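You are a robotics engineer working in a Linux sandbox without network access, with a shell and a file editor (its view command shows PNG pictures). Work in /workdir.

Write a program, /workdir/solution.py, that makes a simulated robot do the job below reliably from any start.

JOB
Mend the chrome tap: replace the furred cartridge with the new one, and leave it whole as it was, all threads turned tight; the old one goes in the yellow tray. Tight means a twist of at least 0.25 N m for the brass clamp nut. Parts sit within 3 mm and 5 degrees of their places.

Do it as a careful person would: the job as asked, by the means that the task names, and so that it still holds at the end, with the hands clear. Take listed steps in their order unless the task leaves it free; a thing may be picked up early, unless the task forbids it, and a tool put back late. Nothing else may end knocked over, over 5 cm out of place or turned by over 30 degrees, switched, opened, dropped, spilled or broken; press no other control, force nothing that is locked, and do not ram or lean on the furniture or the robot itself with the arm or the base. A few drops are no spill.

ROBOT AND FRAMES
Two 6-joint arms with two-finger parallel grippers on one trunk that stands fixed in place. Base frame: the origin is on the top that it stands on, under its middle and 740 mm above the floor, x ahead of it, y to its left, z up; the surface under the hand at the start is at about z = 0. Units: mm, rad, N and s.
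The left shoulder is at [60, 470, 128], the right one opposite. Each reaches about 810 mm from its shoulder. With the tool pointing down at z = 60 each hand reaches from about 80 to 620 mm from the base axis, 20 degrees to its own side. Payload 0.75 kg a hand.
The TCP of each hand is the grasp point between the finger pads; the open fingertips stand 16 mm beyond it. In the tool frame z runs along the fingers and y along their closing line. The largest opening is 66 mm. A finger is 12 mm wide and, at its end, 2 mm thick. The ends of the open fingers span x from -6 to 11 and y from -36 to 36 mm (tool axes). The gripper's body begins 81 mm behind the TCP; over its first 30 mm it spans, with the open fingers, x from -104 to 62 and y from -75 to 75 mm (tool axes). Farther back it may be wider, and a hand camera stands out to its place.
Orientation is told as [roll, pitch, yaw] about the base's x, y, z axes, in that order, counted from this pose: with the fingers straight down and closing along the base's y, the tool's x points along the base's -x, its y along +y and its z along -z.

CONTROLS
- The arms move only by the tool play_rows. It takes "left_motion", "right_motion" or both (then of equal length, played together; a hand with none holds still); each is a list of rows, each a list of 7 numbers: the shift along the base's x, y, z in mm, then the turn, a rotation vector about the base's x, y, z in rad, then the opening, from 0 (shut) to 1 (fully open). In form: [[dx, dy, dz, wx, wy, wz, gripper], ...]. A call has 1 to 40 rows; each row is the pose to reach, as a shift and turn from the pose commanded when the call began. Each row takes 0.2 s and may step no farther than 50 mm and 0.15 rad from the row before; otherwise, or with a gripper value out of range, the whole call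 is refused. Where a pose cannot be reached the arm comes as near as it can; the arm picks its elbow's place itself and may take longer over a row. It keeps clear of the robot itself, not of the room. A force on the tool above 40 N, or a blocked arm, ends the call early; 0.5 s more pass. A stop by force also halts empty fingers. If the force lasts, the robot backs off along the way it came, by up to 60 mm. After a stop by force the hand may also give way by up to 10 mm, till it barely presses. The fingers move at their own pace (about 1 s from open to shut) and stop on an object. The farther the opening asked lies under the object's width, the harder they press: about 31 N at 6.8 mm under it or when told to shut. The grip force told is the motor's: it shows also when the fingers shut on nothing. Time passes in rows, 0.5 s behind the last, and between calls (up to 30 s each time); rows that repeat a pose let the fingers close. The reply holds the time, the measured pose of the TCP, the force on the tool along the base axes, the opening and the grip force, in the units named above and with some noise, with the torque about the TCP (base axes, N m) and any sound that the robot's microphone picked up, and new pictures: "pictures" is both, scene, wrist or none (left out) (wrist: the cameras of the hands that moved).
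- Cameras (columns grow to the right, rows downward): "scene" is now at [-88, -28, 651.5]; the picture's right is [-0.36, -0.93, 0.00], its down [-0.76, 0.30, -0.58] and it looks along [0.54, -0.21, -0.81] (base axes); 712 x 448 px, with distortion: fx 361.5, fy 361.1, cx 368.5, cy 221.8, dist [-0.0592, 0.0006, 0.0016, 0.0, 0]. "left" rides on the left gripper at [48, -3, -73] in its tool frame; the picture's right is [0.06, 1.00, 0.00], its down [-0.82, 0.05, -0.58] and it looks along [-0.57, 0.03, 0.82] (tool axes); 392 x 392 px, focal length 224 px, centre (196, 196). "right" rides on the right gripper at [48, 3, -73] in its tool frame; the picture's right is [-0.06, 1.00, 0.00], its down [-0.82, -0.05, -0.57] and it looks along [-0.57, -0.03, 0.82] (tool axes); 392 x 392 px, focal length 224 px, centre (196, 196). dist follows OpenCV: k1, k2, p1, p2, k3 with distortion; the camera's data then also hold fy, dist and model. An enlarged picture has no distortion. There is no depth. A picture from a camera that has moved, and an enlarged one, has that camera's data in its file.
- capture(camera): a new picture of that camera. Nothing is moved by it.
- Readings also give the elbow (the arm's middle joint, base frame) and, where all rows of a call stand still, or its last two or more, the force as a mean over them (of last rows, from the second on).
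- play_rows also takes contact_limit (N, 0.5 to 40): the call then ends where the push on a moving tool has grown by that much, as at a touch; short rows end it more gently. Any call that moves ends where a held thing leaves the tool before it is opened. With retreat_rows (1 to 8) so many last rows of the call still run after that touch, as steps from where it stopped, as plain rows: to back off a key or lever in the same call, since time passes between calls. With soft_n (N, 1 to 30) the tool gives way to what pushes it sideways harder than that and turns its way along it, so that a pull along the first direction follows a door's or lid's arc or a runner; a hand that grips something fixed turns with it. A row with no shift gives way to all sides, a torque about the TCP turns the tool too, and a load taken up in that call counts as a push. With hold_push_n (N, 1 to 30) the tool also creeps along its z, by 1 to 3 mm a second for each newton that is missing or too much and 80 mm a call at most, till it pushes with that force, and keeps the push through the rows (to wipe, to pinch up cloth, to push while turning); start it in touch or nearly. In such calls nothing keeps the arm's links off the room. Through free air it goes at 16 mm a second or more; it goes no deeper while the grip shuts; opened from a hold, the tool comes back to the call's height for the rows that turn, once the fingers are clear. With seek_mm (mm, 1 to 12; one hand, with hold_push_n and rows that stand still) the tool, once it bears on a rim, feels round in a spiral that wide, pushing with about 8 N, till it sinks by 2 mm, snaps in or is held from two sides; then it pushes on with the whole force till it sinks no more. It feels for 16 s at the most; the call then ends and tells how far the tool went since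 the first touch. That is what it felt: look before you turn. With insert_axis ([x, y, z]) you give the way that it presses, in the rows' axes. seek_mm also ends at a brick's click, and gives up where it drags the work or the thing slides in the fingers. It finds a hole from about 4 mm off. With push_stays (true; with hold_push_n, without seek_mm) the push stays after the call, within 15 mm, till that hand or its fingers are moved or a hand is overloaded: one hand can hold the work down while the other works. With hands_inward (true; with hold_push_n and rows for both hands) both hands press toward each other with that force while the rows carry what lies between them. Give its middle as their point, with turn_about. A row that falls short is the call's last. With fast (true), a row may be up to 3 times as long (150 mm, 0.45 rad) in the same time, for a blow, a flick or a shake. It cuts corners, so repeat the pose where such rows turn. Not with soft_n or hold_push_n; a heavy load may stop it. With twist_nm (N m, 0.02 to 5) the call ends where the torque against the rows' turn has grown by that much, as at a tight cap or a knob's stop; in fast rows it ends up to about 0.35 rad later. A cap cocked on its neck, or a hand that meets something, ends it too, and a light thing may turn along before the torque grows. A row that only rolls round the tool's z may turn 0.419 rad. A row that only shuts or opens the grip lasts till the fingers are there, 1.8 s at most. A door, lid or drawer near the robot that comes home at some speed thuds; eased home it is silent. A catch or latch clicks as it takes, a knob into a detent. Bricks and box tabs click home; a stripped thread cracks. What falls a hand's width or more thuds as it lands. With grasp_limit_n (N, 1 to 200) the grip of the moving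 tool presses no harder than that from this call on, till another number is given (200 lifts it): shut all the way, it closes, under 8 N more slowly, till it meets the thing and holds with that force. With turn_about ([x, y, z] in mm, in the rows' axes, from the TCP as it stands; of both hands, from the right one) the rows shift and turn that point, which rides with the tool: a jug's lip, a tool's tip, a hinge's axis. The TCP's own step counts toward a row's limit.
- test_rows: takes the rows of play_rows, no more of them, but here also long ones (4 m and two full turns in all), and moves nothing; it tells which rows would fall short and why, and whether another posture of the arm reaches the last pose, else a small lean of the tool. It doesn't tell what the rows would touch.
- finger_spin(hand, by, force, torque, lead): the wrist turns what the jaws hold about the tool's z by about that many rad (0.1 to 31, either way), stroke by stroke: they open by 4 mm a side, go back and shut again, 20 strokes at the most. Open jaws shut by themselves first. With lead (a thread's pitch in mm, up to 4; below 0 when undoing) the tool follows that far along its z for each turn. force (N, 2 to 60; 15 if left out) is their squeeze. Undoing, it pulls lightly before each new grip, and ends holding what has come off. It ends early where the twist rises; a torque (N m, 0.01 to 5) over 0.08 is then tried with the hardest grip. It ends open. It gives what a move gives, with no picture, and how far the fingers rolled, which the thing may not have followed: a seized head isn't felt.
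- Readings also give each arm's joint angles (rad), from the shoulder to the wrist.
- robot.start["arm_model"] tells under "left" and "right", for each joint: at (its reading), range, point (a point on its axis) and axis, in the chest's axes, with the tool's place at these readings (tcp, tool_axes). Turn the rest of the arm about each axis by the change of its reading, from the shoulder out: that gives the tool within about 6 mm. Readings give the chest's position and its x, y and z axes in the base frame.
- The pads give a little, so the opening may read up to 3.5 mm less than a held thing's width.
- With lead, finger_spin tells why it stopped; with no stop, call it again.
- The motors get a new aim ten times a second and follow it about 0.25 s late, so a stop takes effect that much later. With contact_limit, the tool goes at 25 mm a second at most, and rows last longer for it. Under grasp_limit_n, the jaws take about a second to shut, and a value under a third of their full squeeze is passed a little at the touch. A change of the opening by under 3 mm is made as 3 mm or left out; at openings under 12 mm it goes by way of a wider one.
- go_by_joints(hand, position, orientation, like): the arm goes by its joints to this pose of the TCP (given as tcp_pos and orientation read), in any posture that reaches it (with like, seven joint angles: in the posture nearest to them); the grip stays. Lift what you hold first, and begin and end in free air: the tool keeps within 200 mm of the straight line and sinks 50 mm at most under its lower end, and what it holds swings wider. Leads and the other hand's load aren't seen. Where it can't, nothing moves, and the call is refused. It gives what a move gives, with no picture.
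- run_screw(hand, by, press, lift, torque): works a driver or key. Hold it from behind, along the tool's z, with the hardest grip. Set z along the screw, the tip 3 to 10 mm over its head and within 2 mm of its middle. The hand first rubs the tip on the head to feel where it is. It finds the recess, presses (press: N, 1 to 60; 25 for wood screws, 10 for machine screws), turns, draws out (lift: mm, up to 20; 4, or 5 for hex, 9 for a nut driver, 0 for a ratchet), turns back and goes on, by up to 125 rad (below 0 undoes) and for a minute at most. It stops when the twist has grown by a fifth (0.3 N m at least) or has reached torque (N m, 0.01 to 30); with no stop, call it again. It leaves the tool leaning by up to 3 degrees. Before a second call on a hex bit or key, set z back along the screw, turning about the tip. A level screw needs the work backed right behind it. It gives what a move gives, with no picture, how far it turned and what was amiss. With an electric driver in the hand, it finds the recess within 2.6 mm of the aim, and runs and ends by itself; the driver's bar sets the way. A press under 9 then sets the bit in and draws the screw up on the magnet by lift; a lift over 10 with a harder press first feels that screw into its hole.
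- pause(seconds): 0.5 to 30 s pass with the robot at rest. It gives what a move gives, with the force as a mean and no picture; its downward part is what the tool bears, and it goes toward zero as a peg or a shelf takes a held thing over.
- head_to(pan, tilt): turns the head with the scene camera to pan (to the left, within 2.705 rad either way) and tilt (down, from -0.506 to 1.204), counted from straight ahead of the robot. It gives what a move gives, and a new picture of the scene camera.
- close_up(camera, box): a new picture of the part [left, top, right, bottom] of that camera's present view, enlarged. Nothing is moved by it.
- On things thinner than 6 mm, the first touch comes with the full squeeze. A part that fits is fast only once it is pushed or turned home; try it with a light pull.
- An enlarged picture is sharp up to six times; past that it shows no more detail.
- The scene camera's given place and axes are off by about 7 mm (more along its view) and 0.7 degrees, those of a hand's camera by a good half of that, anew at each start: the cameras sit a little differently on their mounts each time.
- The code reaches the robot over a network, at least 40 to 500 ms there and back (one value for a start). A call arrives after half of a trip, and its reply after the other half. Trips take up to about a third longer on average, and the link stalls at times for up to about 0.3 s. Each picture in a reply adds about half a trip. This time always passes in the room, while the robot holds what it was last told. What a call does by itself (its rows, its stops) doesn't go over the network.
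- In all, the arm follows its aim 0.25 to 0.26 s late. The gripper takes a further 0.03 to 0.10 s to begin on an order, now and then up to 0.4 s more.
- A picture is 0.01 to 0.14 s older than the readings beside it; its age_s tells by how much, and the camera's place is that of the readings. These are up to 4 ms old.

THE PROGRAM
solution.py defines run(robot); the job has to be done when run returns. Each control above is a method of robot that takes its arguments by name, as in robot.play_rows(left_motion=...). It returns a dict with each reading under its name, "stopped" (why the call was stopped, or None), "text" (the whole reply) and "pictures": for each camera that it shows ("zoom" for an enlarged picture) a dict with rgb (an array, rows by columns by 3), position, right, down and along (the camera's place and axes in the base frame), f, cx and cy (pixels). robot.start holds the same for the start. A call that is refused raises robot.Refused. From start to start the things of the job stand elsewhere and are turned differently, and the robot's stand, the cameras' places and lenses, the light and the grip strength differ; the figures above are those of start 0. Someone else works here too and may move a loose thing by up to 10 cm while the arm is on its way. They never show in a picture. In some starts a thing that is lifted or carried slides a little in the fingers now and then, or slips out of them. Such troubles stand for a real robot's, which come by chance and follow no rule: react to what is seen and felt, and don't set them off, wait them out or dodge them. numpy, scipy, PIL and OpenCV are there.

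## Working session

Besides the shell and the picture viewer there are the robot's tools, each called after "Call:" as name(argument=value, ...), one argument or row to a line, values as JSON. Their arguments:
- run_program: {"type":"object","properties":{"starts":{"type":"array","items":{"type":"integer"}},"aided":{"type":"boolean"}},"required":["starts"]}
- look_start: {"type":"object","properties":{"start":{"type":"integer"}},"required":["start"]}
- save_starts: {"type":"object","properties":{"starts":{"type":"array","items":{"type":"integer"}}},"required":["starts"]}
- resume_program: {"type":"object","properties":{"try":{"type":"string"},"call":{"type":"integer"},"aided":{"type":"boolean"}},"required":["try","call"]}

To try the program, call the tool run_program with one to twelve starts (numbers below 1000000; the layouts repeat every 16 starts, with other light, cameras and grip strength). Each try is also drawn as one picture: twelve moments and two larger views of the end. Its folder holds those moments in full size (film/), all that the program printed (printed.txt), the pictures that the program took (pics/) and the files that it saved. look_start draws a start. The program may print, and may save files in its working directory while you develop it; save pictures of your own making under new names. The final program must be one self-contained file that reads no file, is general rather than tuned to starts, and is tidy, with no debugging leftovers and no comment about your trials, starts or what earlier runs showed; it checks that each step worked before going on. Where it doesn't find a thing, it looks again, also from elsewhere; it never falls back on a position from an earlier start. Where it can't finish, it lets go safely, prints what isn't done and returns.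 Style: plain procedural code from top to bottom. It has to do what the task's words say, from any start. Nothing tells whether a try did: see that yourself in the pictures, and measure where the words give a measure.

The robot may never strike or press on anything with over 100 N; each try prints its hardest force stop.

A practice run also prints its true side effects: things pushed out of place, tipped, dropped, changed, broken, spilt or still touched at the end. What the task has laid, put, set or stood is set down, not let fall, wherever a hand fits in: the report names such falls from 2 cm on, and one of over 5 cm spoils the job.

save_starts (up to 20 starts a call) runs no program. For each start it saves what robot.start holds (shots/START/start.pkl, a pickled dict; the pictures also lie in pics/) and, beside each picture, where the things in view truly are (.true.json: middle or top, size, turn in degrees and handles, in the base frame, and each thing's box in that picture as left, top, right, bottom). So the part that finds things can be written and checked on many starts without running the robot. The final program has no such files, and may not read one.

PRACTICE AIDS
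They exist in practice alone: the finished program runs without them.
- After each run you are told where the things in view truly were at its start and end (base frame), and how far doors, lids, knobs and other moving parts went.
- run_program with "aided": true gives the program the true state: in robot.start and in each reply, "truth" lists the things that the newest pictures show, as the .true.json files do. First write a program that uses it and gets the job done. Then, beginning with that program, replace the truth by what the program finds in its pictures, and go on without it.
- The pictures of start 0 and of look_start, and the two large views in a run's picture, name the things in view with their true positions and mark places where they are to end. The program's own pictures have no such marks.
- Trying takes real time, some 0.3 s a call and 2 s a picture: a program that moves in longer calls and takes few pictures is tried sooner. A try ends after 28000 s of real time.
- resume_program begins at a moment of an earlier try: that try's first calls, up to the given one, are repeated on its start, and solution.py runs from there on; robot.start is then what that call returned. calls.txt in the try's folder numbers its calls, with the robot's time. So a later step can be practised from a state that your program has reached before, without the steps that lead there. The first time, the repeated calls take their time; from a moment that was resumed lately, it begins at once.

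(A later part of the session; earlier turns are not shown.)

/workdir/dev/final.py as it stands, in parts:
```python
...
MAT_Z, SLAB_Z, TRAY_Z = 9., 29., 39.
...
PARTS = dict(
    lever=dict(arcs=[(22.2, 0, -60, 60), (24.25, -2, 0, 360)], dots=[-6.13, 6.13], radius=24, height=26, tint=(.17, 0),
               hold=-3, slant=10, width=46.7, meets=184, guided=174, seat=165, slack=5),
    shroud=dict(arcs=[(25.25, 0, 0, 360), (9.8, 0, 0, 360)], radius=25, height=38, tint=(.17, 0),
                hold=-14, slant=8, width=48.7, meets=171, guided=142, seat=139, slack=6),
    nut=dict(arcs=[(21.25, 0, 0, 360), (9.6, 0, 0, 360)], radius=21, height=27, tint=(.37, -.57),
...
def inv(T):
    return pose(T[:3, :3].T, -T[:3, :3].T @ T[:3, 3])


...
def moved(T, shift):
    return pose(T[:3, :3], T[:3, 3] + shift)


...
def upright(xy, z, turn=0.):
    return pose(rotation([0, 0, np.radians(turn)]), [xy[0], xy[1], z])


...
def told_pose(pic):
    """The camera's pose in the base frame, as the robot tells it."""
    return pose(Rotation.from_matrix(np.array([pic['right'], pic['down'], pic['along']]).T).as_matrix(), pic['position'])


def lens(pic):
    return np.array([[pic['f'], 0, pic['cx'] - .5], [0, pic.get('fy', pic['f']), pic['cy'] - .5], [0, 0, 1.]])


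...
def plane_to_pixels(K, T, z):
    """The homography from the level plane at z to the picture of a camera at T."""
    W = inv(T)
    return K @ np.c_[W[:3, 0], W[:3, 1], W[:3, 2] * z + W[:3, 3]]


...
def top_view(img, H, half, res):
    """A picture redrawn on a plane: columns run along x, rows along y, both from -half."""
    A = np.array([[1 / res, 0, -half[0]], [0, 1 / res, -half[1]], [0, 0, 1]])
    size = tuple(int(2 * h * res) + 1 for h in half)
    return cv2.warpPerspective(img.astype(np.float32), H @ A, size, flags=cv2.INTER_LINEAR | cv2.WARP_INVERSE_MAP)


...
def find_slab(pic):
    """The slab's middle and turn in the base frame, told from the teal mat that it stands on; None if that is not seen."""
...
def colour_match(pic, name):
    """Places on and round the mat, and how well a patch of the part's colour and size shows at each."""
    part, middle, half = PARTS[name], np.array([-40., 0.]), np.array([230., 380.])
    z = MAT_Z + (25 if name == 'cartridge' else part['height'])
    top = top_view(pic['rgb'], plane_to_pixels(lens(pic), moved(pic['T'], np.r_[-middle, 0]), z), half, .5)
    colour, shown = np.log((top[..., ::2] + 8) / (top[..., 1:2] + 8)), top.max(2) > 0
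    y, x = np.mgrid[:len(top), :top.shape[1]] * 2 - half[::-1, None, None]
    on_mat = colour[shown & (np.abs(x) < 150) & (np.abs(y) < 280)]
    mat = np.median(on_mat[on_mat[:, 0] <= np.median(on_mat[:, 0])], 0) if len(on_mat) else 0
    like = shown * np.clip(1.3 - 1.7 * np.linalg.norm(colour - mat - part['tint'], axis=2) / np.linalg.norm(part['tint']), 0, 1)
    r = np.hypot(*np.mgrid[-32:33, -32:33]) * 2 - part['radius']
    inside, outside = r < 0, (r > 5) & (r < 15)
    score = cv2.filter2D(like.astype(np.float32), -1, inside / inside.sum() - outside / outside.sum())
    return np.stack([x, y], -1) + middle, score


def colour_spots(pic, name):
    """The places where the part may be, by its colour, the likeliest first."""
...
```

Call:
run_program(
  starts=[1000,1001,1002,1003,1004,1005,1006,1007,1008,1009,1010,1011],
  aided=false,
)

```text
start 1000: the program ran to its end; ended at 696 s after 605 calls; force stops 0; side effects: none; picture: runs/056_start1000/film.png
truly, at the start (base frame, mm): new cartridge middle [364.0, -189.0, 49.0], turned -81.0 degrees; chrome shroud middle [390.0, 40.0, 120.0], turned -90.0 degrees; chrome tap lever middle [357.0, 40.0, 152.0], turned -90.0 degrees; yellow tray top [250.0, -175.0, 13.0], turned -90.0 degrees; yellow tray middle [250.0, -175.0, 24.0], turned -90.0 degrees; mixer tap body middle [344.0, 40.0, 62.0], turned -90.0 degrees; plumbing job board middle [350.0, 40.0, 14.0], turned -90.0 degrees; tap leaflet middle [625.0, 46.0, 133.0], turned -90.0 degrees
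truly, at the end (base frame, mm): chrome shroud middle [389.0, 41.0, 120.0], turned -91.0 degrees; chrome tap lever middle [356.0, 41.0, 152.0], turned -90.0 degrees; furred cartridge middle [253.0, -182.0, 26.0], turned 20.0 degrees; yellow tray top [250.0, -175.0, 13.0], turned -90.0 degrees; yellow tray middle [250.0, -175.0, 24.0], turned -90.0 degrees; mixer tap body middle [343.0, 41.0, 62.0], turned -90.0 degrees; plumbing job board middle [350.0, 40.0, 14.0], turned -90.0 degrees; tap leaflet middle [625.0, 46.0, 133.0], turned -90.0 degrees
The tap has its new cartridge and is whole again; the old one is in the tray.

start 1001: the program ran to its end; ended at 739 s after 613 calls; force stops 0; side effects: none; picture: runs/056_start1001/film.png
truly, at the start (base frame, mm): new cartridge middle [377.0, -180.0, 49.0], turned -136.0 degrees; chrome shroud middle [390.0, 40.0, 120.0], turned -90.0 degrees; chrome tap lever middle [357.0, 40.0, 152.0], turned -90.0 degrees; yellow tray top [250.0, -175.0, 13.0], turned -90.0 degrees; yellow tray middle [250.0, -175.0, 24.0], turned -90.0 degrees; mixer tap body middle [344.0, 40.0, 62.0], turned -90.0 degrees; plumbing job board middle [350.0, 40.0, 14.0], turned -90.0 degrees; tap leaflet middle [620.0, 40.0, 133.0], turned -90.0 degrees
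truly, at the end (base frame, mm): new cartridge middle [389.0, 42.0, 118.0], turned -91.0 degrees; chrome shroud middle [389.0, 41.0, 120.0], turned -90.0 degrees; chrome tap lever middle [356.0, 41.0, 152.0], turned -90.0 degrees; furred cartridge middle [254.0, -180.0, 26.0], turned 19.0 degrees; yellow tray top [250.0, -175.0, 13.0], turned -90.0 degrees; yellow tray middle [250.0, -175.0, 24.0], turned -90.0 degrees; mixer tap body middle [342.0, 41.0, 62.0], turned -90.0 degrees; plumbing job board middle [350.0, 40.0, 14.0], turned -90.0 degrees; tap leaflet middle [620.0, 40.0, 133.0], turned -90.0 degrees
The tap has its new cartridge and is whole again; the old one is in the tray.

start 1002: the program ran to its end; ended at 829 s after 595 calls; force stops 0; side effects: none; picture: runs/056_start1002/film.png
truly, at the start (base frame, mm): new cartridge middle [364.0, -102.0, 49.0], turned 15.0 degrees; chrome shroud middle [390.0, 40.0, 120.0], turned -90.0 degrees; chrome tap lever middle [357.0, 40.0, 152.0], turned -90.0 degrees; yellow tray top [250.0, -175.0, 13.0], turned -90.0 degrees; yellow tray middle [250.0, -175.0, 24.0], turned -90.0 degrees; mixer tap body middle [344.0, 40.0, 62.0], turned -90.0 degrees; plumbing job board middle [350.0, 40.0, 14.0], turned -90.0 degrees; tap leaflet middle [620.0, 40.0, 133.0], turned -90.0 degrees
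truly, at the end (base frame, mm): new cartridge middle [389.0, 42.0, 118.0], turned 90.0 degrees; chrome shroud middle [389.0, 41.0, 120.0], turned -91.0 degrees; chrome tap lever middle [356.0, 42.0, 152.0], turned -91.0 degrees; furred cartridge middle [253.0, -181.0, 26.0], turned 21.0 degrees; yellow tray top [250.0, -175.0, 13.0], turned -90.0 degrees; yellow tray middle [250.0, -175.0, 24.0], turned -90.0 degrees; mixer tap body middle [343.0, 41.0, 62.0], turned -90.0 degrees; plumbing job board middle [350.0, 40.0, 14.0], turned -90.0 degrees
The tap has its new cartridge and is whole again; the old one is in the tray.

start 1003: the program ran to its end; ended at 758 s after 595 calls; force stops 0; side effects: none; picture: runs/056_start1003/film.png
truly, at the start (base frame, mm): new cartridge middle [486.0, -128.0, 49.0], turned -165.0 degrees; chrome shroud middle [390.0, 40.0, 120.0], turned -90.0 degrees; chrome tap lever middle [357.0, 40.0, 152.0], turned -90.0 degrees; yellow tray top [250.0, -175.0, 13.0], turned -90.0 degrees; yellow tray middle [250.0, -175.0, 24.0], turned -90.0 degrees; mixer tap body middle [344.0, 40.0, 62.0], turned -90.0 degrees; plumbing job board middle [350.0, 40.0, 14.0], turned -90.0 degrees; tap leaflet middle [620.0, 40.0, 133.0], turned -90.0 degrees
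truly, at the end (base frame, mm): chrome shroud middle [389.0, 41.0, 120.0], turned -88.0 degrees; chrome tap lever middle [356.0, 41.0, 152.0], turned -90.0 degrees; furred cartridge middle [251.0, -178.0, 26.0], turned 23.0 degrees; yellow tray top [250.0, -175.0, 13.0], turned -90.0 degrees; yellow tray middle [250.0, -175.0, 24.0], turned -90.0 degrees; mixer tap body middle [343.0, 41.0, 62.0], turned -90.0 degrees; plumbing job board middle [350.0, 40.0, 14.0], turned -90.0 degrees; tap leaflet middle [620.0, 40.0, 133.0], turned -90.0 degrees
The tap has its new cartridge and is whole again; the old one is in the tray.

start 1004: the program ran to its end; ended at 796 s after 627 calls; force stops 0; side effects: none; picture: runs/056_start1004/film.png
truly, at the start (base frame, mm): new cartridge middle [358.0, -132.0, 49.0], turned -4.0 degrees; chrome shroud middle [290.0, 40.0, 120.0], turned -90.0 degrees; chrome tap lever middle [257.0, 40.0, 152.0], turned -90.0 degrees; yellow tray top [150.0, -175.0, 13.0], turned -90.0 degrees; mixer tap body middle [244.0, 40.0, 62.0], turned -90.0 degrees; plumbing job board middle [250.0, 40.0, 14.0], turned -90.0 degrees; yellow tray middle [150.0, -175.0, 24.0], turned -90.0 degrees; tap leaflet middle [524.0, 37.0, 133.0], turned -91.0 degrees
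truly, at the end (base frame, mm): new cartridge middle [290.0, 41.0, 118.0], turned 90.0 degrees; chrome shroud middle [289.0, 41.0, 120.0], turned -91.0 degrees; chrome tap lever middle [256.0, 41.0, 152.0], turned -90.0 degrees; furred cartridge middle [157.0, -179.0, 26.0], turned 24.0 degrees; yellow tray top [150.0, -175.0, 13.0], turned -90.0 degrees; yellow tray middle [150.0, -175.0, 24.0], turned -90.0 degrees; mixer tap body middle [243.0, 41.0, 62.0], turned -90.0 degrees; plumbing job board middle [250.0, 40.0, 14.0], turned -90.0 degrees
The tap has its new cartridge and is whole again; the old one is in the tray.

start 1005: the program ran to its end; ended at 721 s after 618 calls; force stops 0; side effects: none; picture: runs/056_start1005/film.png
truly, at the start (base frame, mm): new cartridge middle [477.0, -98.0, 49.0], turned -63.0 degrees; chrome shroud middle [390.0, 40.0, 120.0], turned -90.0 degrees; chrome tap lever middle [357.0, 40.0, 152.0], turned -90.0 degrees; yellow tray top [250.0, -175.0, 13.0], turned -90.0 degrees; yellow tray middle [250.0, -175.0, 24.0], turned -90.0 degrees; mixer tap body middle [344.0, 40.0, 62.0], turned -90.0 degrees; plumbing job board middle [350.0, 40.0, 14.0], turned -90.0 degrees; tap leaflet middle [621.0, 49.0, 133.0], turned -90.0 degrees
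truly, at the end (base frame, mm): brass clamp nut middle [389.0, 41.0, 119.0], turned -101.0 degrees; chrome shroud middle [389.0, 41.0, 120.0], turned -81.0 degrees; chrome tap lever middle [356.0, 41.0, 152.0], turned -90.0 degrees; furred cartridge middle [255.0, -182.0, 26.0], turned 18.0 degrees; yellow tray top [250.0, -175.0, 13.0], turned -90.0 degrees; yellow tray middle [250.0, -175.0, 24.0], turned -90.0 degrees; mixer tap body middle [342.0, 41.0, 62.0], turned -90.0 degrees; plumbing job board middle [350.0, 40.0, 14.0], turned -90.0 degrees; tap leaflet middle [621.0, 49.0, 133.0], turned -90.0 degrees
The tap has its new cartridge and is whole again; the old one is in the tray.

start 1006: the program ran to its end; ended at 697 s after 594 calls; force stops 0; side effects: none; picture: runs/056_start1006/film.png
truly, at the start (base frame, mm): new cartridge middle [390.0, -106.0, 49.0], turned -72.0 degrees; chrome shroud middle [390.0, 40.0, 120.0], turned -90.0 degrees; chrome tap lever middle [357.0, 40.0, 152.0], turned -90.0 degrees; yellow tray top [250.0, -175.0, 13.0], turned -90.0 degrees; mixer tap body middle [344.0, 40.0, 62.0], turned -90.0 degrees; yellow tray middle [250.0, -175.0, 24.0], turned -90.0 degrees; plumbing job board middle [350.0, 40.0, 14.0], turned -90.0 degrees; tap leaflet middle [620.0, 40.0, 133.0], turned -90.0 degrees
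truly, at the end (base frame, mm): new cartridge middle [389.0, 42.0, 118.0], turned -91.0 degrees; chrome shroud middle [389.0, 41.0, 120.0], turned -93.0 degrees; chrome tap lever middle [356.0, 42.0, 152.0], turned -91.0 degrees; furred cartridge middle [253.0, -181.0, 26.0], turned 20.0 degrees; yellow tray top [250.0, -175.0, 13.0], turned -90.0 degrees; yellow tray middle [250.0, -175.0, 24.0], turned -90.0 degrees; mixer tap body middle [343.0, 41.0, 62.0], turned -90.0 degrees; plumbing job board middle [350.0, 40.0, 14.0], turned -90.0 degrees; tap leaflet middle [620.0, 40.0, 133.0], turned -90.0 degrees
The tap has its new cartridge and is whole again; the old one is in the tray.

start 1007: the program ran to its end; ended at 717 s after 629 calls; force stops 0; side effects: none; picture: runs/056_start1007/film.png
truly, at the start (base frame, mm): new cartridge middle [367.0, -124.0, 49.0], turned -20.0 degrees; chrome shroud middle [390.0, 40.0, 120.0], turned -90.0 degrees; chrome tap lever middle [357.0, 40.0, 152.0], turned -90.0 degrees; yellow tray top [250.0, -175.0, 13.0], turned -90.0 degrees; yellow tray middle [250.0, -175.0, 24.0], turned -90.0 degrees; mixer tap body middle [344.0, 40.0, 62.0], turned -90.0 degrees; plumbing job board middle [350.0, 40.0, 14.0], turned -90.0 degrees; tap leaflet middle [623.0, 23.0, 133.0], turned -90.0 degrees
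truly, at the end (base frame, mm): new cartridge middle [389.0, 41.0, 118.0], turned -91.0 degrees; chrome shroud middle [389.0, 41.0, 120.0], turned -90.0 degrees; chrome tap lever middle [356.0, 41.0, 152.0], turned -89.0 degrees; furred cartridge middle [258.0, -181.0, 26.0], turned 18.0 degrees; yellow tray top [250.0, -175.0, 13.0], turned -90.0 degrees; yellow tray middle [250.0, -175.0, 24.0], turned -90.0 degrees; mixer tap body middle [343.0, 41.0, 62.0], turned -90.0 degrees; plumbing job board middle [350.0, 40.0, 14.0], turned -90.0 degrees
The tap has its new cartridge and is whole again; the old one is in the tray.

start 1008: the program ran to its end; ended at 905 s after 629 calls; force stops 0; side effects: none; picture: runs/056_start1008/film.png
truly, at the start (base frame, mm): new cartridge middle [375.0, -184.0, 49.0], turned 120.0 degrees; chrome shroud middle [290.0, 40.0, 120.0], turned -90.0 degrees; chrome tap lever middle [257.0, 40.0, 152.0], turned -90.0 degrees; yellow tray top [150.0, -175.0, 13.0], turned -90.0 degrees; mixer tap body middle [244.0, 40.0, 62.0], turned -90.0 degrees; plumbing job board middle [250.0, 40.0, 14.0], turned -90.0 degrees; yellow tray middle [150.0, -175.0, 24.0], turned -90.0 degrees; tap leaflet middle [520.0, 40.0, 133.0], turned -90.0 degrees
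truly, at the end (base frame, mm): new cartridge middle [290.0, 41.0, 118.0], turned 92.0 degrees; chrome shroud middle [290.0, 41.0, 120.0], turned -93.0 degrees; chrome tap lever middle [257.0, 42.0, 152.0], turned -92.0 degrees; furred cartridge middle [157.0, -180.0, 26.0], turned 22.0 degrees; yellow tray top [150.0, -175.0, 13.0], turned -90.0 degrees; yellow tray middle [150.0, -175.0, 24.0], turned -90.0 degrees; mixer tap body middle [243.0, 41.0, 62.0], turned -90.0 degrees; plumbing job board middle [250.0, 40.0, 14.0], turned -90.0 degrees; tap leaflet middle [520.0, 40.0, 133.0], turned -90.0 degrees
The tap has its new cartridge and is whole again; the old one is in the tray.

start 1009: the program ran to its end; ended at 919 s after 629 calls; force stops 0; side effects: none; picture: runs/056_start1009/film.png
truly, at the start (base frame, mm): new cartridge middle [405.0, -91.0, 49.0], turned 173.0 degrees; chrome shroud middle [390.0, 40.0, 120.0], turned -90.0 degrees; chrome tap lever middle [357.0, 40.0, 152.0], turned -90.0 degrees; yellow tray top [250.0, -175.0, 13.0], turned -90.0 degrees; yellow tray middle [250.0, -175.0, 24.0], turned -90.0 degrees; mixer tap body middle [344.0, 40.0, 62.0], turned -90.0 degrees; plumbing job board middle [350.0, 40.0, 14.0], turned -90.0 degrees; tap leaflet middle [624.0, 48.0, 133.0], turned -90.0 degrees
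truly, at the end (base frame, mm): new cartridge middle [389.0, 41.0, 118.0], turned -91.0 degrees; chrome shroud middle [389.0, 41.0, 120.0], turned -104.0 degrees; chrome tap lever middle [356.0, 41.0, 152.0], turned -89.0 degrees; furred cartridge middle [251.0, -181.0, 26.0], turned 22.0 degrees; yellow tray top [250.0, -175.0, 13.0], turned -90.0 degrees; yellow tray middle [250.0, -175.0, 24.0], turned -90.0 degrees; mixer tap body middle [343.0, 41.0, 62.0], turned -90.0 degrees; plumbing job board middle [350.0, 40.0, 14.0], turned -90.0 degrees; tap leaflet middle [624.0, 48.0, 133.0], turned -90.0 degrees
The tap has its new cartridge and is whole again; the old one is in the tray.

start 1010: the program ran to its end; ended at 777 s after 617 calls; force stops 0; side effects: none; picture: runs/056_start1010/film.png
truly, at the start (base frame, mm): new cartridge middle [485.0, -90.0, 49.0], turned -7.0 degrees; chrome shroud middle [390.0, 40.0, 120.0], turned -90.0 degrees; chrome tap lever middle [357.0, 40.0, 152.0], turned -90.0 degrees; yellow tray top [250.0, -175.0, 13.0], turned -90.0 degrees; yellow tray middle [250.0, -175.0, 24.0], turned -90.0 degrees; mixer tap body middle [344.0, 40.0, 62.0], turned -90.0 degrees; plumbing job board middle [350.0, 40.0, 14.0], turned -90.0 degrees; tap leaflet middle [620.0, 40.0, 133.0], turned -90.0 degrees
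truly, at the end (base frame, mm): chrome shroud middle [389.0, 41.0, 120.0], turned -92.0 degrees; chrome tap lever middle [356.0, 41.0, 152.0], turned -90.0 degrees; furred cartridge middle [257.0, -182.0, 26.0], turned 20.0 degrees; yellow tray top [250.0, -175.0, 13.0], turned -90.0 degrees; yellow tray middle [250.0, -175.0, 24.0], turned -90.0 degrees; mixer tap body middle [343.0, 41.0, 62.0], turned -90.0 degrees; plumbing job board middle [350.0, 40.0, 14.0], turned -90.0 degrees; tap leaflet middle [620.0, 40.0, 133.0], turned -90.0 degrees
The tap has its new cartridge and is whole again; the old one is in the tray.

start 1011: the program ran to its end; ended at 715 s after 588 calls; force stops 0; side effects: none; picture: runs/056_start1011/film.png
truly, at the start (base frame, mm): new cartridge middle [335.0, -122.0, 49.0], turned -19.0 degrees; chrome shroud middle [390.0, 40.0, 120.0], turned -90.0 degrees; chrome tap lever middle [357.0, 40.0, 152.0], turned -90.0 degrees; yellow tray top [250.0, -175.0, 13.0], turned -90.0 degrees; yellow tray middle [250.0, -175.0, 24.0], turned -90.0 degrees; mixer tap body middle [344.0, 40.0, 62.0], turned -90.0 degrees; plumbing job board middle [350.0, 40.0, 14.0], turned -90.0 degrees; tap leaflet middle [620.0, 40.0, 133.0], turned -90.0 degrees
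truly, at the end (base frame, mm): new cartridge middle [390.0, 41.0, 118.0], turned -90.0 degrees; chrome shroud middle [389.0, 41.0, 120.0], turned -84.0 degrees; chrome tap lever middle [356.0, 41.0, 152.0], turned -90.0 degrees; furred cartridge middle [253.0, -175.0, 26.0], turned 20.0 degrees; yellow tray top [250.0, -175.0, 13.0], turned -90.0 degrees; yellow tray middle [250.0, -175.0, 24.0], turned -90.0 degrees; mixer tap body middle [343.0, 41.0, 62.0], turned -90.0 degrees; plumbing job board middle [350.0, 40.0, 14.0], turned -90.0 degrees
The tap has its new cartridge and is whole again; the old one is in the tray.
```

```bash
cd /workdir; cmp dev/final.py solution.py && echo same; ls runs/056_start1009 runs/056_start1009/film; sed -n '68,72p' runs/056_start1009/calls.txt | cut -c1-260; for d in runs/056_start*; do echo "${d##*start}: left-tool $(grep -c 'left the tool' $d/calls.txt) thud $(grep -c thud $d/calls.txt) crack $(grep -c crack $d/calls.txt) snap $(grep -c snap $d/calls.txt) stopped $(grep -ci stop $d/calls.txt) pics $(ls $d/pics/*.png | wc -l)"; done
```

```text
same
runs/056_start1009:
calls.txt
film
film.png
pics
printed.txt
solution.py

runs/056_start1009/film:
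00_0s.png
01_31s.png
02_70s.png
03_118s.png
04_163s.png
05_228s.png
06_317s.png
07_436s.png
08_568s.png
09_703s.png
10_822s.png
11_919s.png
68 119.1 s play_rows
69 120.2 s play_rows
70 122.1 s play_rows
71 123.2 s play_rows
72 124.6 s pause
1000: left-tool 0 thud 0 crack 0 snap 0 stopped 0 pics 85
1001: left-tool 0 thud 0 crack 0 snap 0 stopped 0 pics 86
1002: left-tool 0 thud 0 crack 0 snap 0 stopped 0 pics 84
1003: left-tool 0 thud 0 crack 0 snap 0 stopped 0 pics 84
1004: left-tool 0 thud 0 crack 0 snap 0 stopped 0 pics 84
1005: left-tool 0 thud 0 crack 0 snap 0 stopped 0 pics 93
1006: left-tool 0 thud 0 crack 0 snap 0 stopped 0 pics 84
1007: left-tool 0 thud 0 crack 0 snap 0 stopped 0 pics 87
1008: left-tool 0 thud 0 crack 0 snap 0 stopped 0 pics 88
1009: left-tool 0 thud 0 crack 0 snap 0 stopped 0 pics 89
1010: left-tool 0 thud 0 crack 0 snap 0 stopped 0 pics 84
1011: left-tool 0 thud 0 crack 0 snap 0 stopped 0 pics 84
```

View /workdir/runs/056_start1009/film.png

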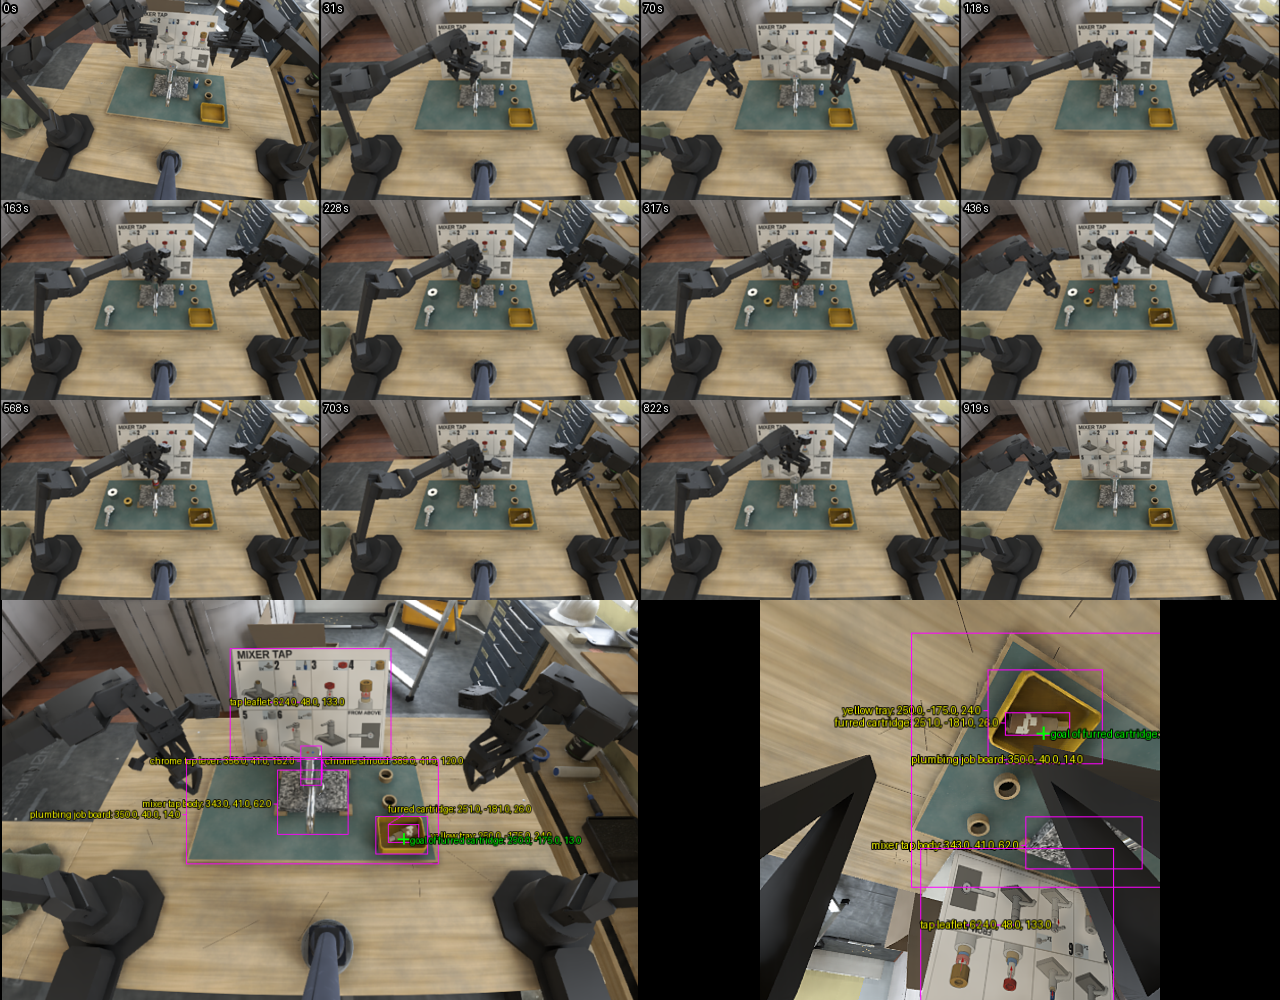

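```bash
cd /workdir; python3 - <<'E'
import glob,cv2,numpy as np
def sheet(runs,out,lo,w=118,cols=16):
    rows=[]
    for r in runs:
        fs=sorted(glob.glob('runs/056_start%d/pics/*.png'%r))[lo:]
        t=[]
        for k,f in enumerate(fs):
            im=cv2.resize(cv2.imread(f),(w,w),interpolation=cv2.INTER_AREA)
            cv2.putText(im,('%d:'%r if k==0 else '')+f.split('/')[-1][:3],(1,11),0,.42,(0,255,255),1); t.append(im)
        while len(t)%cols: t.append(np.zeros((w,w,3),np.uint8))
        rows+=[np.hstack(t[i:i+cols]) for i in range(0,len(t),cols)]
    cv2.imwrite(out,np.vstack(rows))
sheet([1005,1009],'chk_a.png',22)
sheet([1008,1007],'chk_b.png',22)
E
ls runs/056_start1009/pics | grep png | sed -n '20,32p' | tr '\n' ' '
```

```text
062_zoom.png 066_zoom.png 070_zoom.png 073_zoom.png 079_zoom.png 093_zoom.png 095_zoom.png 102_zoom.png 116_zoom.png 136_zoom.png 143_zoom.png 156_zoom.png 203_zoom.png 
```

View /workdir/chk_a.png

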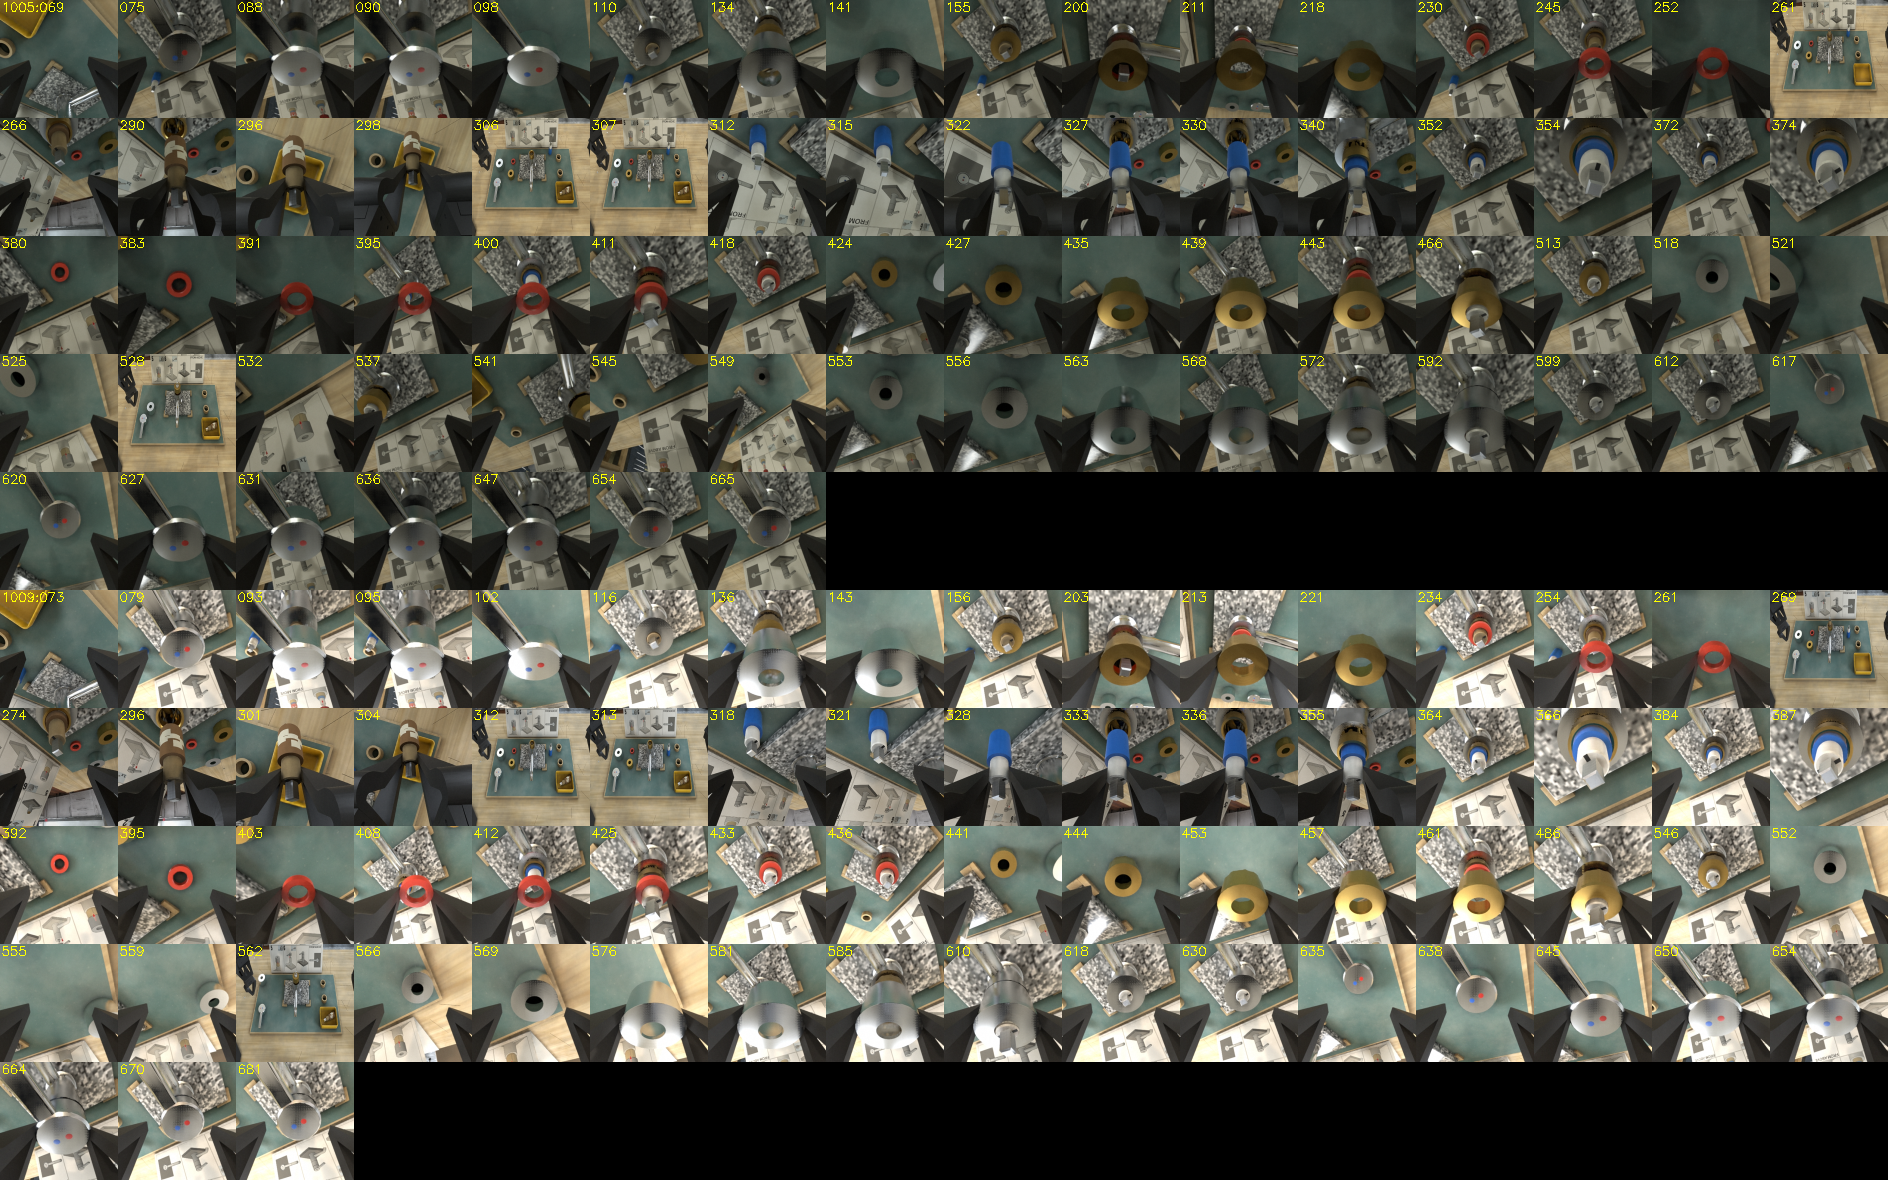

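View /workdir/chk_b.png

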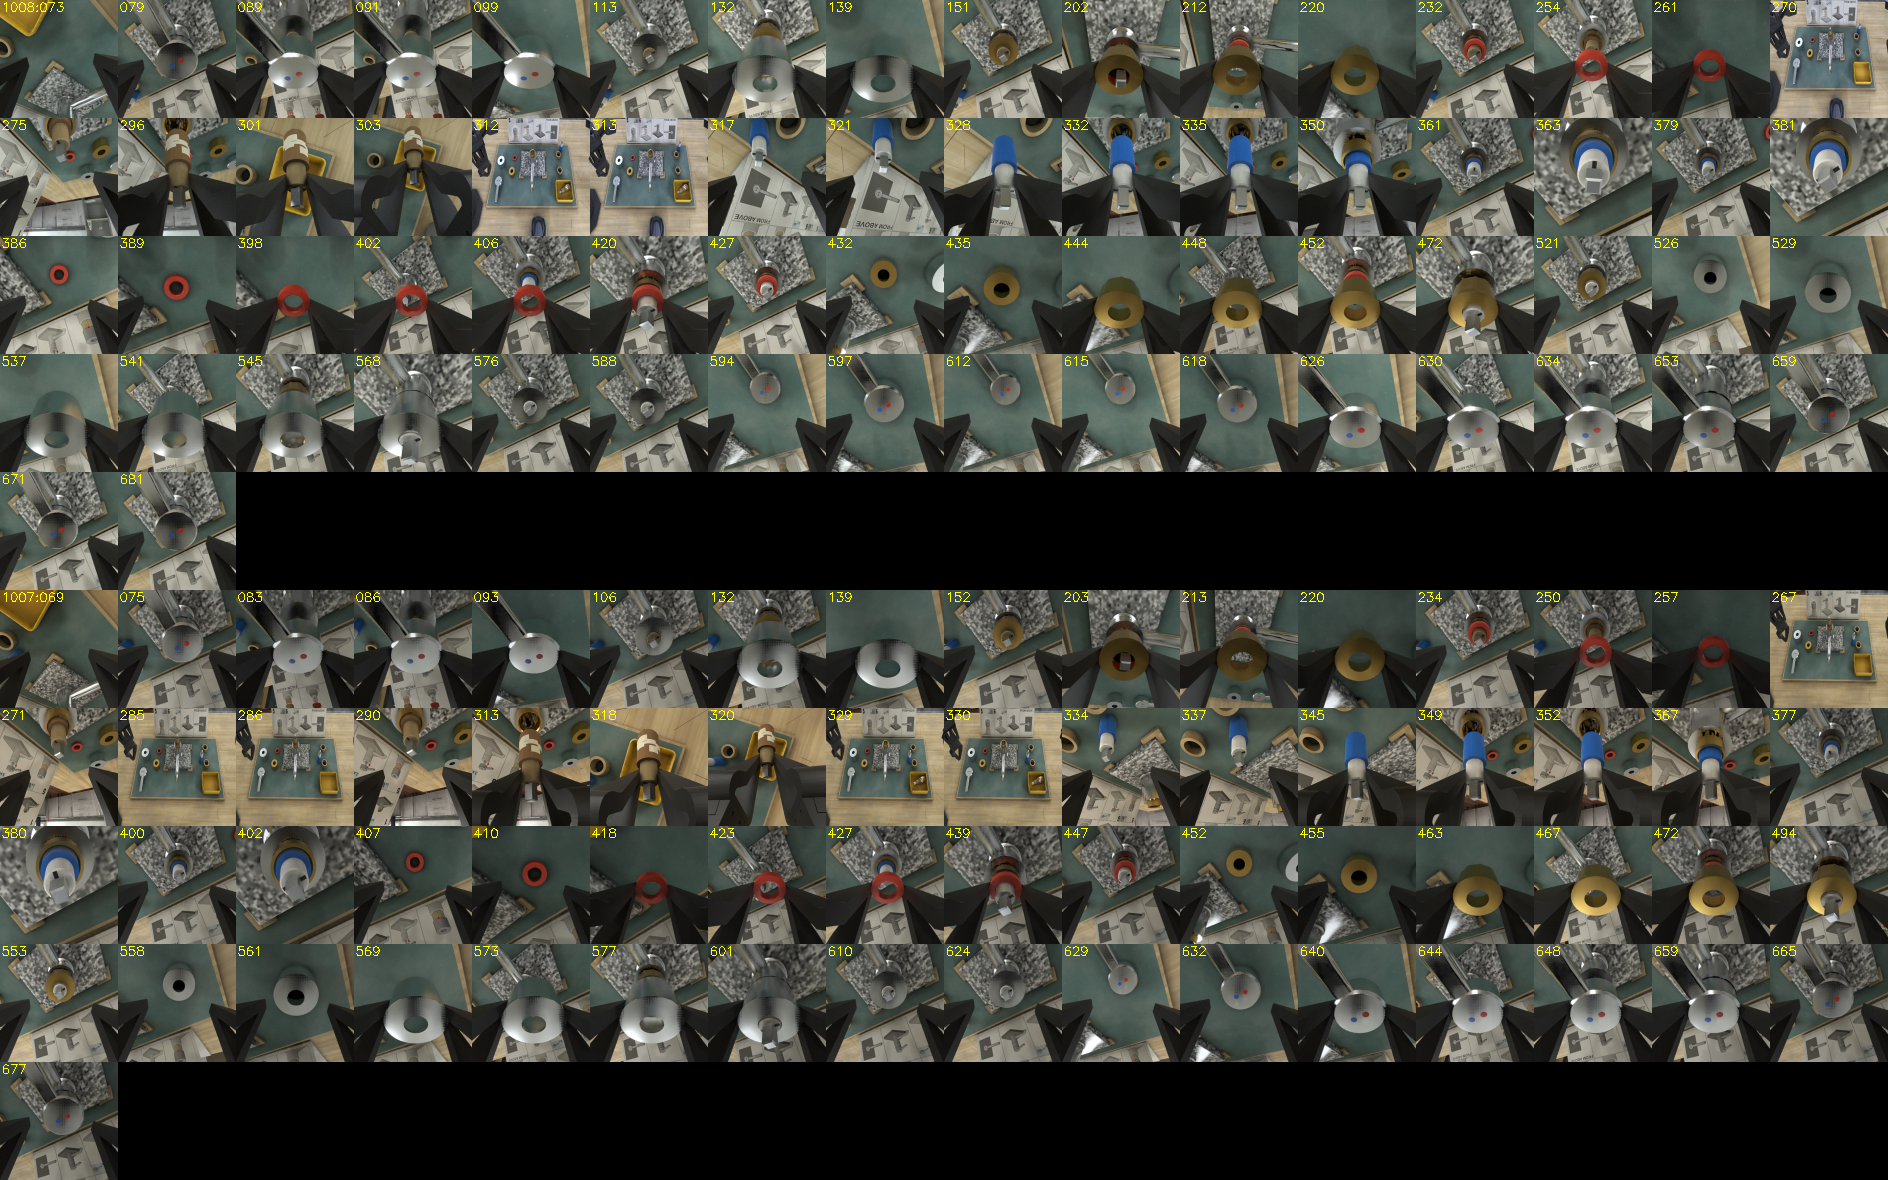

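```bash
cd /workdir
cat > dev/t50.py <<'E'
import sys,glob,json
exec(open('/workdir/dev/final.py').read())
def load(f):
    j=json.load(open(f[:-4]+'.json')); j=j.get('camera',j) if isinstance(j.get('camera'),dict) else j
    j['rgb']=cv2.imread(f)[:,:,::-1].copy(); return j
def cases(run):
    for d in sorted(glob.glob('/workdir/runs/%s_start*'%run)):
        fs=sorted(glob.glob(d+'/pics/*.png'))
        ov=[f for f in fs if f.endswith('_scene.png')]
        over_=load([f for f in ov if int(f.split('/')[-1][:3])>0][0])
        xy,turn=find_slab(over_); base=inv(upright(xy,0,np.degrees(turn)))
        wide=[]
        for f in fs:
            if 'zoom' in f and int(f.split('/')[-1][:3])>150:
                j=json.load(open(f[:-4]+'.json'))
                if j['position'][2]>550: wide.append(f)
        pics=[load(f) for f in wide]
        for p in pics: p['T']=base@told_pose(p)
        yield d,pics
HOME=dict(lever=(-95,235),shroud=(0,235),nut=(-50,150),ring=(35,145))
if __name__=='__main__':
    for run in sys.argv[1:]:
        for d,pics in cases(run):
            out=[]
            for name,xy in HOME.items():
                sp=colour_spots(pics[0],name); pl,sc=colour_match(pics[0],name)
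                rank=[i for i,s in enumerate(sp) if np.linalg.norm(s-xy)<25]
                out.append('%s %s %.2f'%(name[0],rank[0] if rank else 'X',sc[np.linalg.norm(pl-xy,axis=2)<22].max()))
            print(d[-4:],' '.join(out),end=' | ')
        print()
E
python3 dev/t50.py 056 055 049 046
```

```text
1000 l X 0.44 s X 0.10 n 0 0.72 r 0 0.82 | 1001 l 1 0.80 s 0 0.80 n 0 0.77 r 0 0.84 | 1002 l X 0.39 s X 0.05 n 0 0.77 r 0 0.87 | 1003 l 2 0.48 s X 0.20 n 0 0.77 r 0 0.85 | 1004 l 2 0.48 s X 0.17 n 0 0.77 r 0 0.76 | 1005 l X 0.29 s X 0.11 n 0 0.75 r 0 0.83 | 1006 l 0 0.83 s 1 0.65 n 0 0.73 r 0 0.86 | 1007 l 0 0.62 s X 0.45 n 0 0.76 r 0 0.86 | 1008 l 1 0.66 s 0 0.79 n 0 0.84 r 0 0.83 | 1009 l 0 0.85 s 0 0.81 n 0 0.79 r 0 0.89 | 1010 l X 0.33 s X 0.06 n 0 0.76 r 0 0.80 | 1011 l X 0.29 s X 0.08 n 0 0.75 r 0 0.84 | 
t158 l 0 0.61 s X 0.43 n 0 0.78 r 0 0.86 | t159 l X 0.26 s X 0.04 n 0 0.77 r 0 0.85 | t160 l 1 0.80 s 0 0.83 n 0 0.82 r 0 0.83 | t161 l 0 0.74 s 2 0.49 n 0 0.74 r 0 0.85 | t162 l X 0.41 s X 0.14 n 0 0.78 r 0 0.87 | t163 l 0 0.65 s 3 0.47 n 0 0.78 r 0 0.87 | t164 l 1 0.51 s X 0.13 n 0 0.77 r 0 0.84 | t165 l 0 0.62 s X 0.47 n 0 0.80 r 0 0.82 | t166 l 1 0.82 s 0 0.85 n 0 0.80 r 0 0.88 | t167 l 0 0.76 s 2 0.51 n 0 0.78 r 0 0.83 | t168 l 0 0.69 s 2 0.53 n 0 0.77 r 0 0.84 | t169 l 0 0.55 s X 0.15 n 0 0.73 r 0 0.84 | 
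t146 l X 0.15 s X 0.09 n 0 0.75 r 0 0.82 | t147 l 0 0.62 s X 0.20 n 0 0.71 r 0 0.81 | t148 l 3 0.48 s X 0.30 n 0 0.75 r 0 0.81 | t149 l 0 0.72 s 1 0.54 n 0 0.78 r 0 0.79 | t150 l 1 0.55 s X 0.30 n 0 0.75 r 0 0.86 | t151 l 0 0.72 s 1 0.60 n 0 0.77 r 0 0.84 | t152 l 0 0.65 s 2 0.49 n 0 0.78 r 0 0.86 | t153 l 0 0.79 s 1 0.71 n 0 0.77 r 0 0.84 | t154 l 0 0.61 s X 0.41 n 0 0.74 r 0 0.80 | t155 l 0 0.69 s 0 0.67 n 0 0.74 r 0 0.83 | t156 l 0 0.80 s 0 0.81 n 0 0.82 r 0 0.85 | t157 l 0 0.76 s 1 0.65 n 0 0.80 r 0 0.86 | 
t134 l X 0.28 s X 0.12 n 0 0.76 r 0 0.84 | t135 l 0 0.52 s X 0.15 n 0 0.78 r 0 0.88 | t136 l 0 0.83 s 0 0.83 n 0 0.82 r 0 0.89 | t137 l 1 0.52 s X 0.23 n 0 0.77 r 0 0.87 | t138 l X 0.38 s X 0.04 n 0 0.77 r 0 0.78 | t139 l 0 0.62 s X 0.45 n 0 0.79 r 0 0.87 | t140 l 0 0.73 s 1 0.51 n 0 0.81 r 0 0.86 | t141 l 0 0.62 s X 0.43 n 0 0.76 r 0 0.86 | t142 l 0 0.74 s X 0.43 n 0 0.74 r 0 0.81 | t143 l 0 0.51 s X 0.14 n 0 0.74 r 0 0.85 | t144 l 0 0.79 s 2 0.56 n 0 0.84 r 0 0.85 | t145 l X 0.30 s X 0.12 n 0 0.76 r 0 0.83 | 
```

```bash
cd /workdir; cat > dev/t51.py <<'E'
exec(open('/workdir/dev/t50.py').read().split("if __name__")[0])
tiles=[];vals={'shroud':[],'lever':[]}
for run in ('056','055','049','046'):
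    for d,pics in cases(run):
        pic=pics[0]
        for name in vals:
            part=PARTS[name];middle,half=np.array([-40.,0]),np.array([230.,380.])
            top=top_view(pic['rgb'],plane_to_pixels(lens(pic),moved(pic['T'],np.r_[-middle,0]),MAT_Z+part['height']),half,.5)
            colour=np.log((top[...,::2]+8)/(top[...,1:2]+8)); y,x=np.mgrid[:len(top),:top.shape[1]]*2-half[::-1,None,None]
            m=(top.max(2)>0)&(np.abs(x)<150)&(np.abs(y)<280); on=colour[m]; lo=on[:,0]<=np.median(on[:,0]); mat=np.median(on[lo],0)
            g=np.median(top[m][lo][:,1])
            r=np.hypot(x+middle[0]-HOME[name][0],y-HOME[name][1]); k=(r<19)&(r>11)
            vals[name].append([*(np.median(colour[k],0)-mat),np.log(np.median(top[k][:,1])/g)])
        if run=='056': tiles.append(cv2.resize(pic['rgb'],None,fx=400/pic['rgb'].shape[1],fy=400/pic['rgb'].shape[1],interpolation=cv2.INTER_AREA)[:,:,::-1])
for n,v in vals.items(): print(n,np.percentile(v,[0,10,50,90,100],axis=0).round(2).T.tolist())
h=min(t.shape[0] for t in tiles)
cv2.imwrite('chk_c.png',np.vstack([np.hstack([t[:h] for t in tiles[i:i+3]]) for i in (0,3)]))
E
python3 dev/t51.py
```

```text
shroud [[0.08, 0.11, 0.14, 0.17, 0.19], [-0.03, 0.01, 0.07, 0.11, 0.14], [0.32, 0.53, 0.84, 1.01, 1.13]]
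lever [[0.1, 0.13, 0.15, 0.17, 0.18], [-0.01, 0.0, 0.06, 0.09, 0.1], [0.12, 0.39, 0.54, 0.74, 0.84]]
```

View /workdir/chk_c.png

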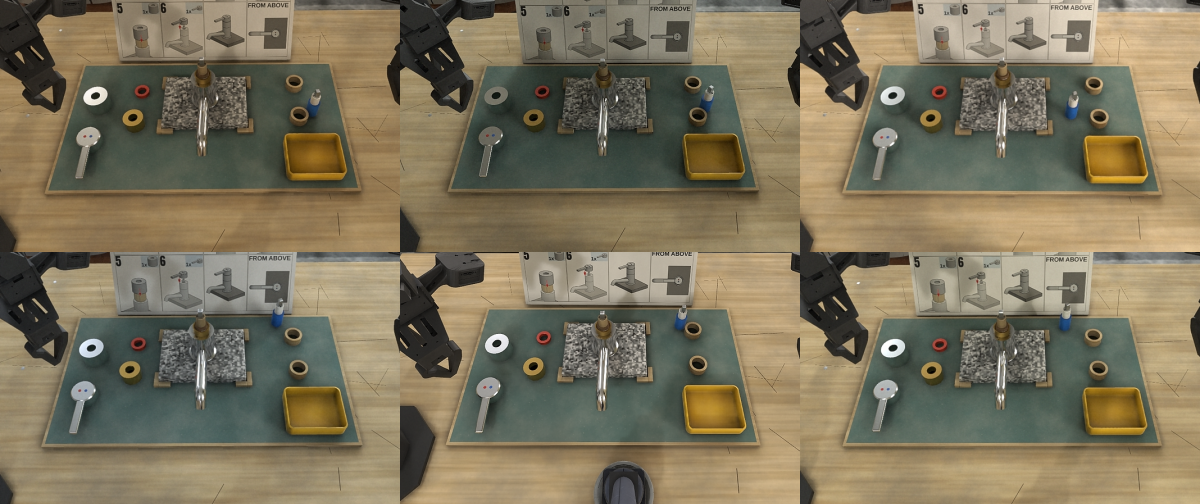

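```bash
cd /workdir/dev; python3 - <<'E'
s=open('final.py').read()
a="""    like = shown * np.clip(1.3 - 1.7 * np.linalg.norm(colour - mat - part['tint'], axis=2) / np.linalg.norm(part['tint']), 0, 1)
"""
b="""    unlike = (colour - mat - part['tint']) / np.maximum(np.linalg.norm(part['tint']), [0, .45])
    like = shown * np.clip(1.3 - 1.7 * np.linalg.norm(unlike, axis=2), 0, 1)
"""
assert a in s; s=s.replace(a,b)
s=s.replace("radius=24, height=26, tint=(.17, 0)","radius=24, height=26, tint=(.16, .03)").replace("radius=25, height=38, tint=(.17, 0)","radius=25, height=38, tint=(.16, .03)")
open('final.py','w').write(s)
E
cd ..; python3 dev/t50.py 056 055 049 046 | tr '|' '\n' | awk 'NF>5{l[$3]++; s[$6]++; n[$9]++; r[$12]++; if(ms==""||$7<ms)ms=$7; if(ml==""||$4<ml)ml=$4} END{for(k in l)print "lever rank",k,l[k]; for(k in s)print "shroud rank",k,s[k]; for(k in n)print "nut",k,n[k]; for(k in r)print "ring",k,r[k]; print "min",ml,ms}'
cat > dev/t52.py <<'E'
exec(open('/workdir/dev/t50.py').read().split("if __name__")[0])
for d,pics in cases('056'):
    if d[-4:] not in ('1005','1009'): continue
    pic=pics[-1]; pl,sc=colour_match(pic,'shroud')
    print(d[-4:],[(s.round().tolist(),round(float(sc[np.linalg.norm(pl-s,axis=2)<1].max()),2)) for s in colour_spots(pic,'shroud')])
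E
python3 dev/t52.py
```

```text
lever rank 0 47
lever rank 1 1
shroud rank X 2
shroud rank 0 18
shroud rank 1 27
shroud rank 2 1
nut 0 48
ring 0 48
min 0.63 0.19
1005 [([-50.0, 192.0], 0.75), ([-112.0, 228.0], 0.74), ([112.0, 182.0], 0.47), ([18.0, 64.0], 0.46)]
1009 [([56.0, 268.0], 0.94), ([-114.0, 228.0], 0.81), ([-66.0, -62.0], 0.45), ([22.0, -62.0], 0.44)]
```

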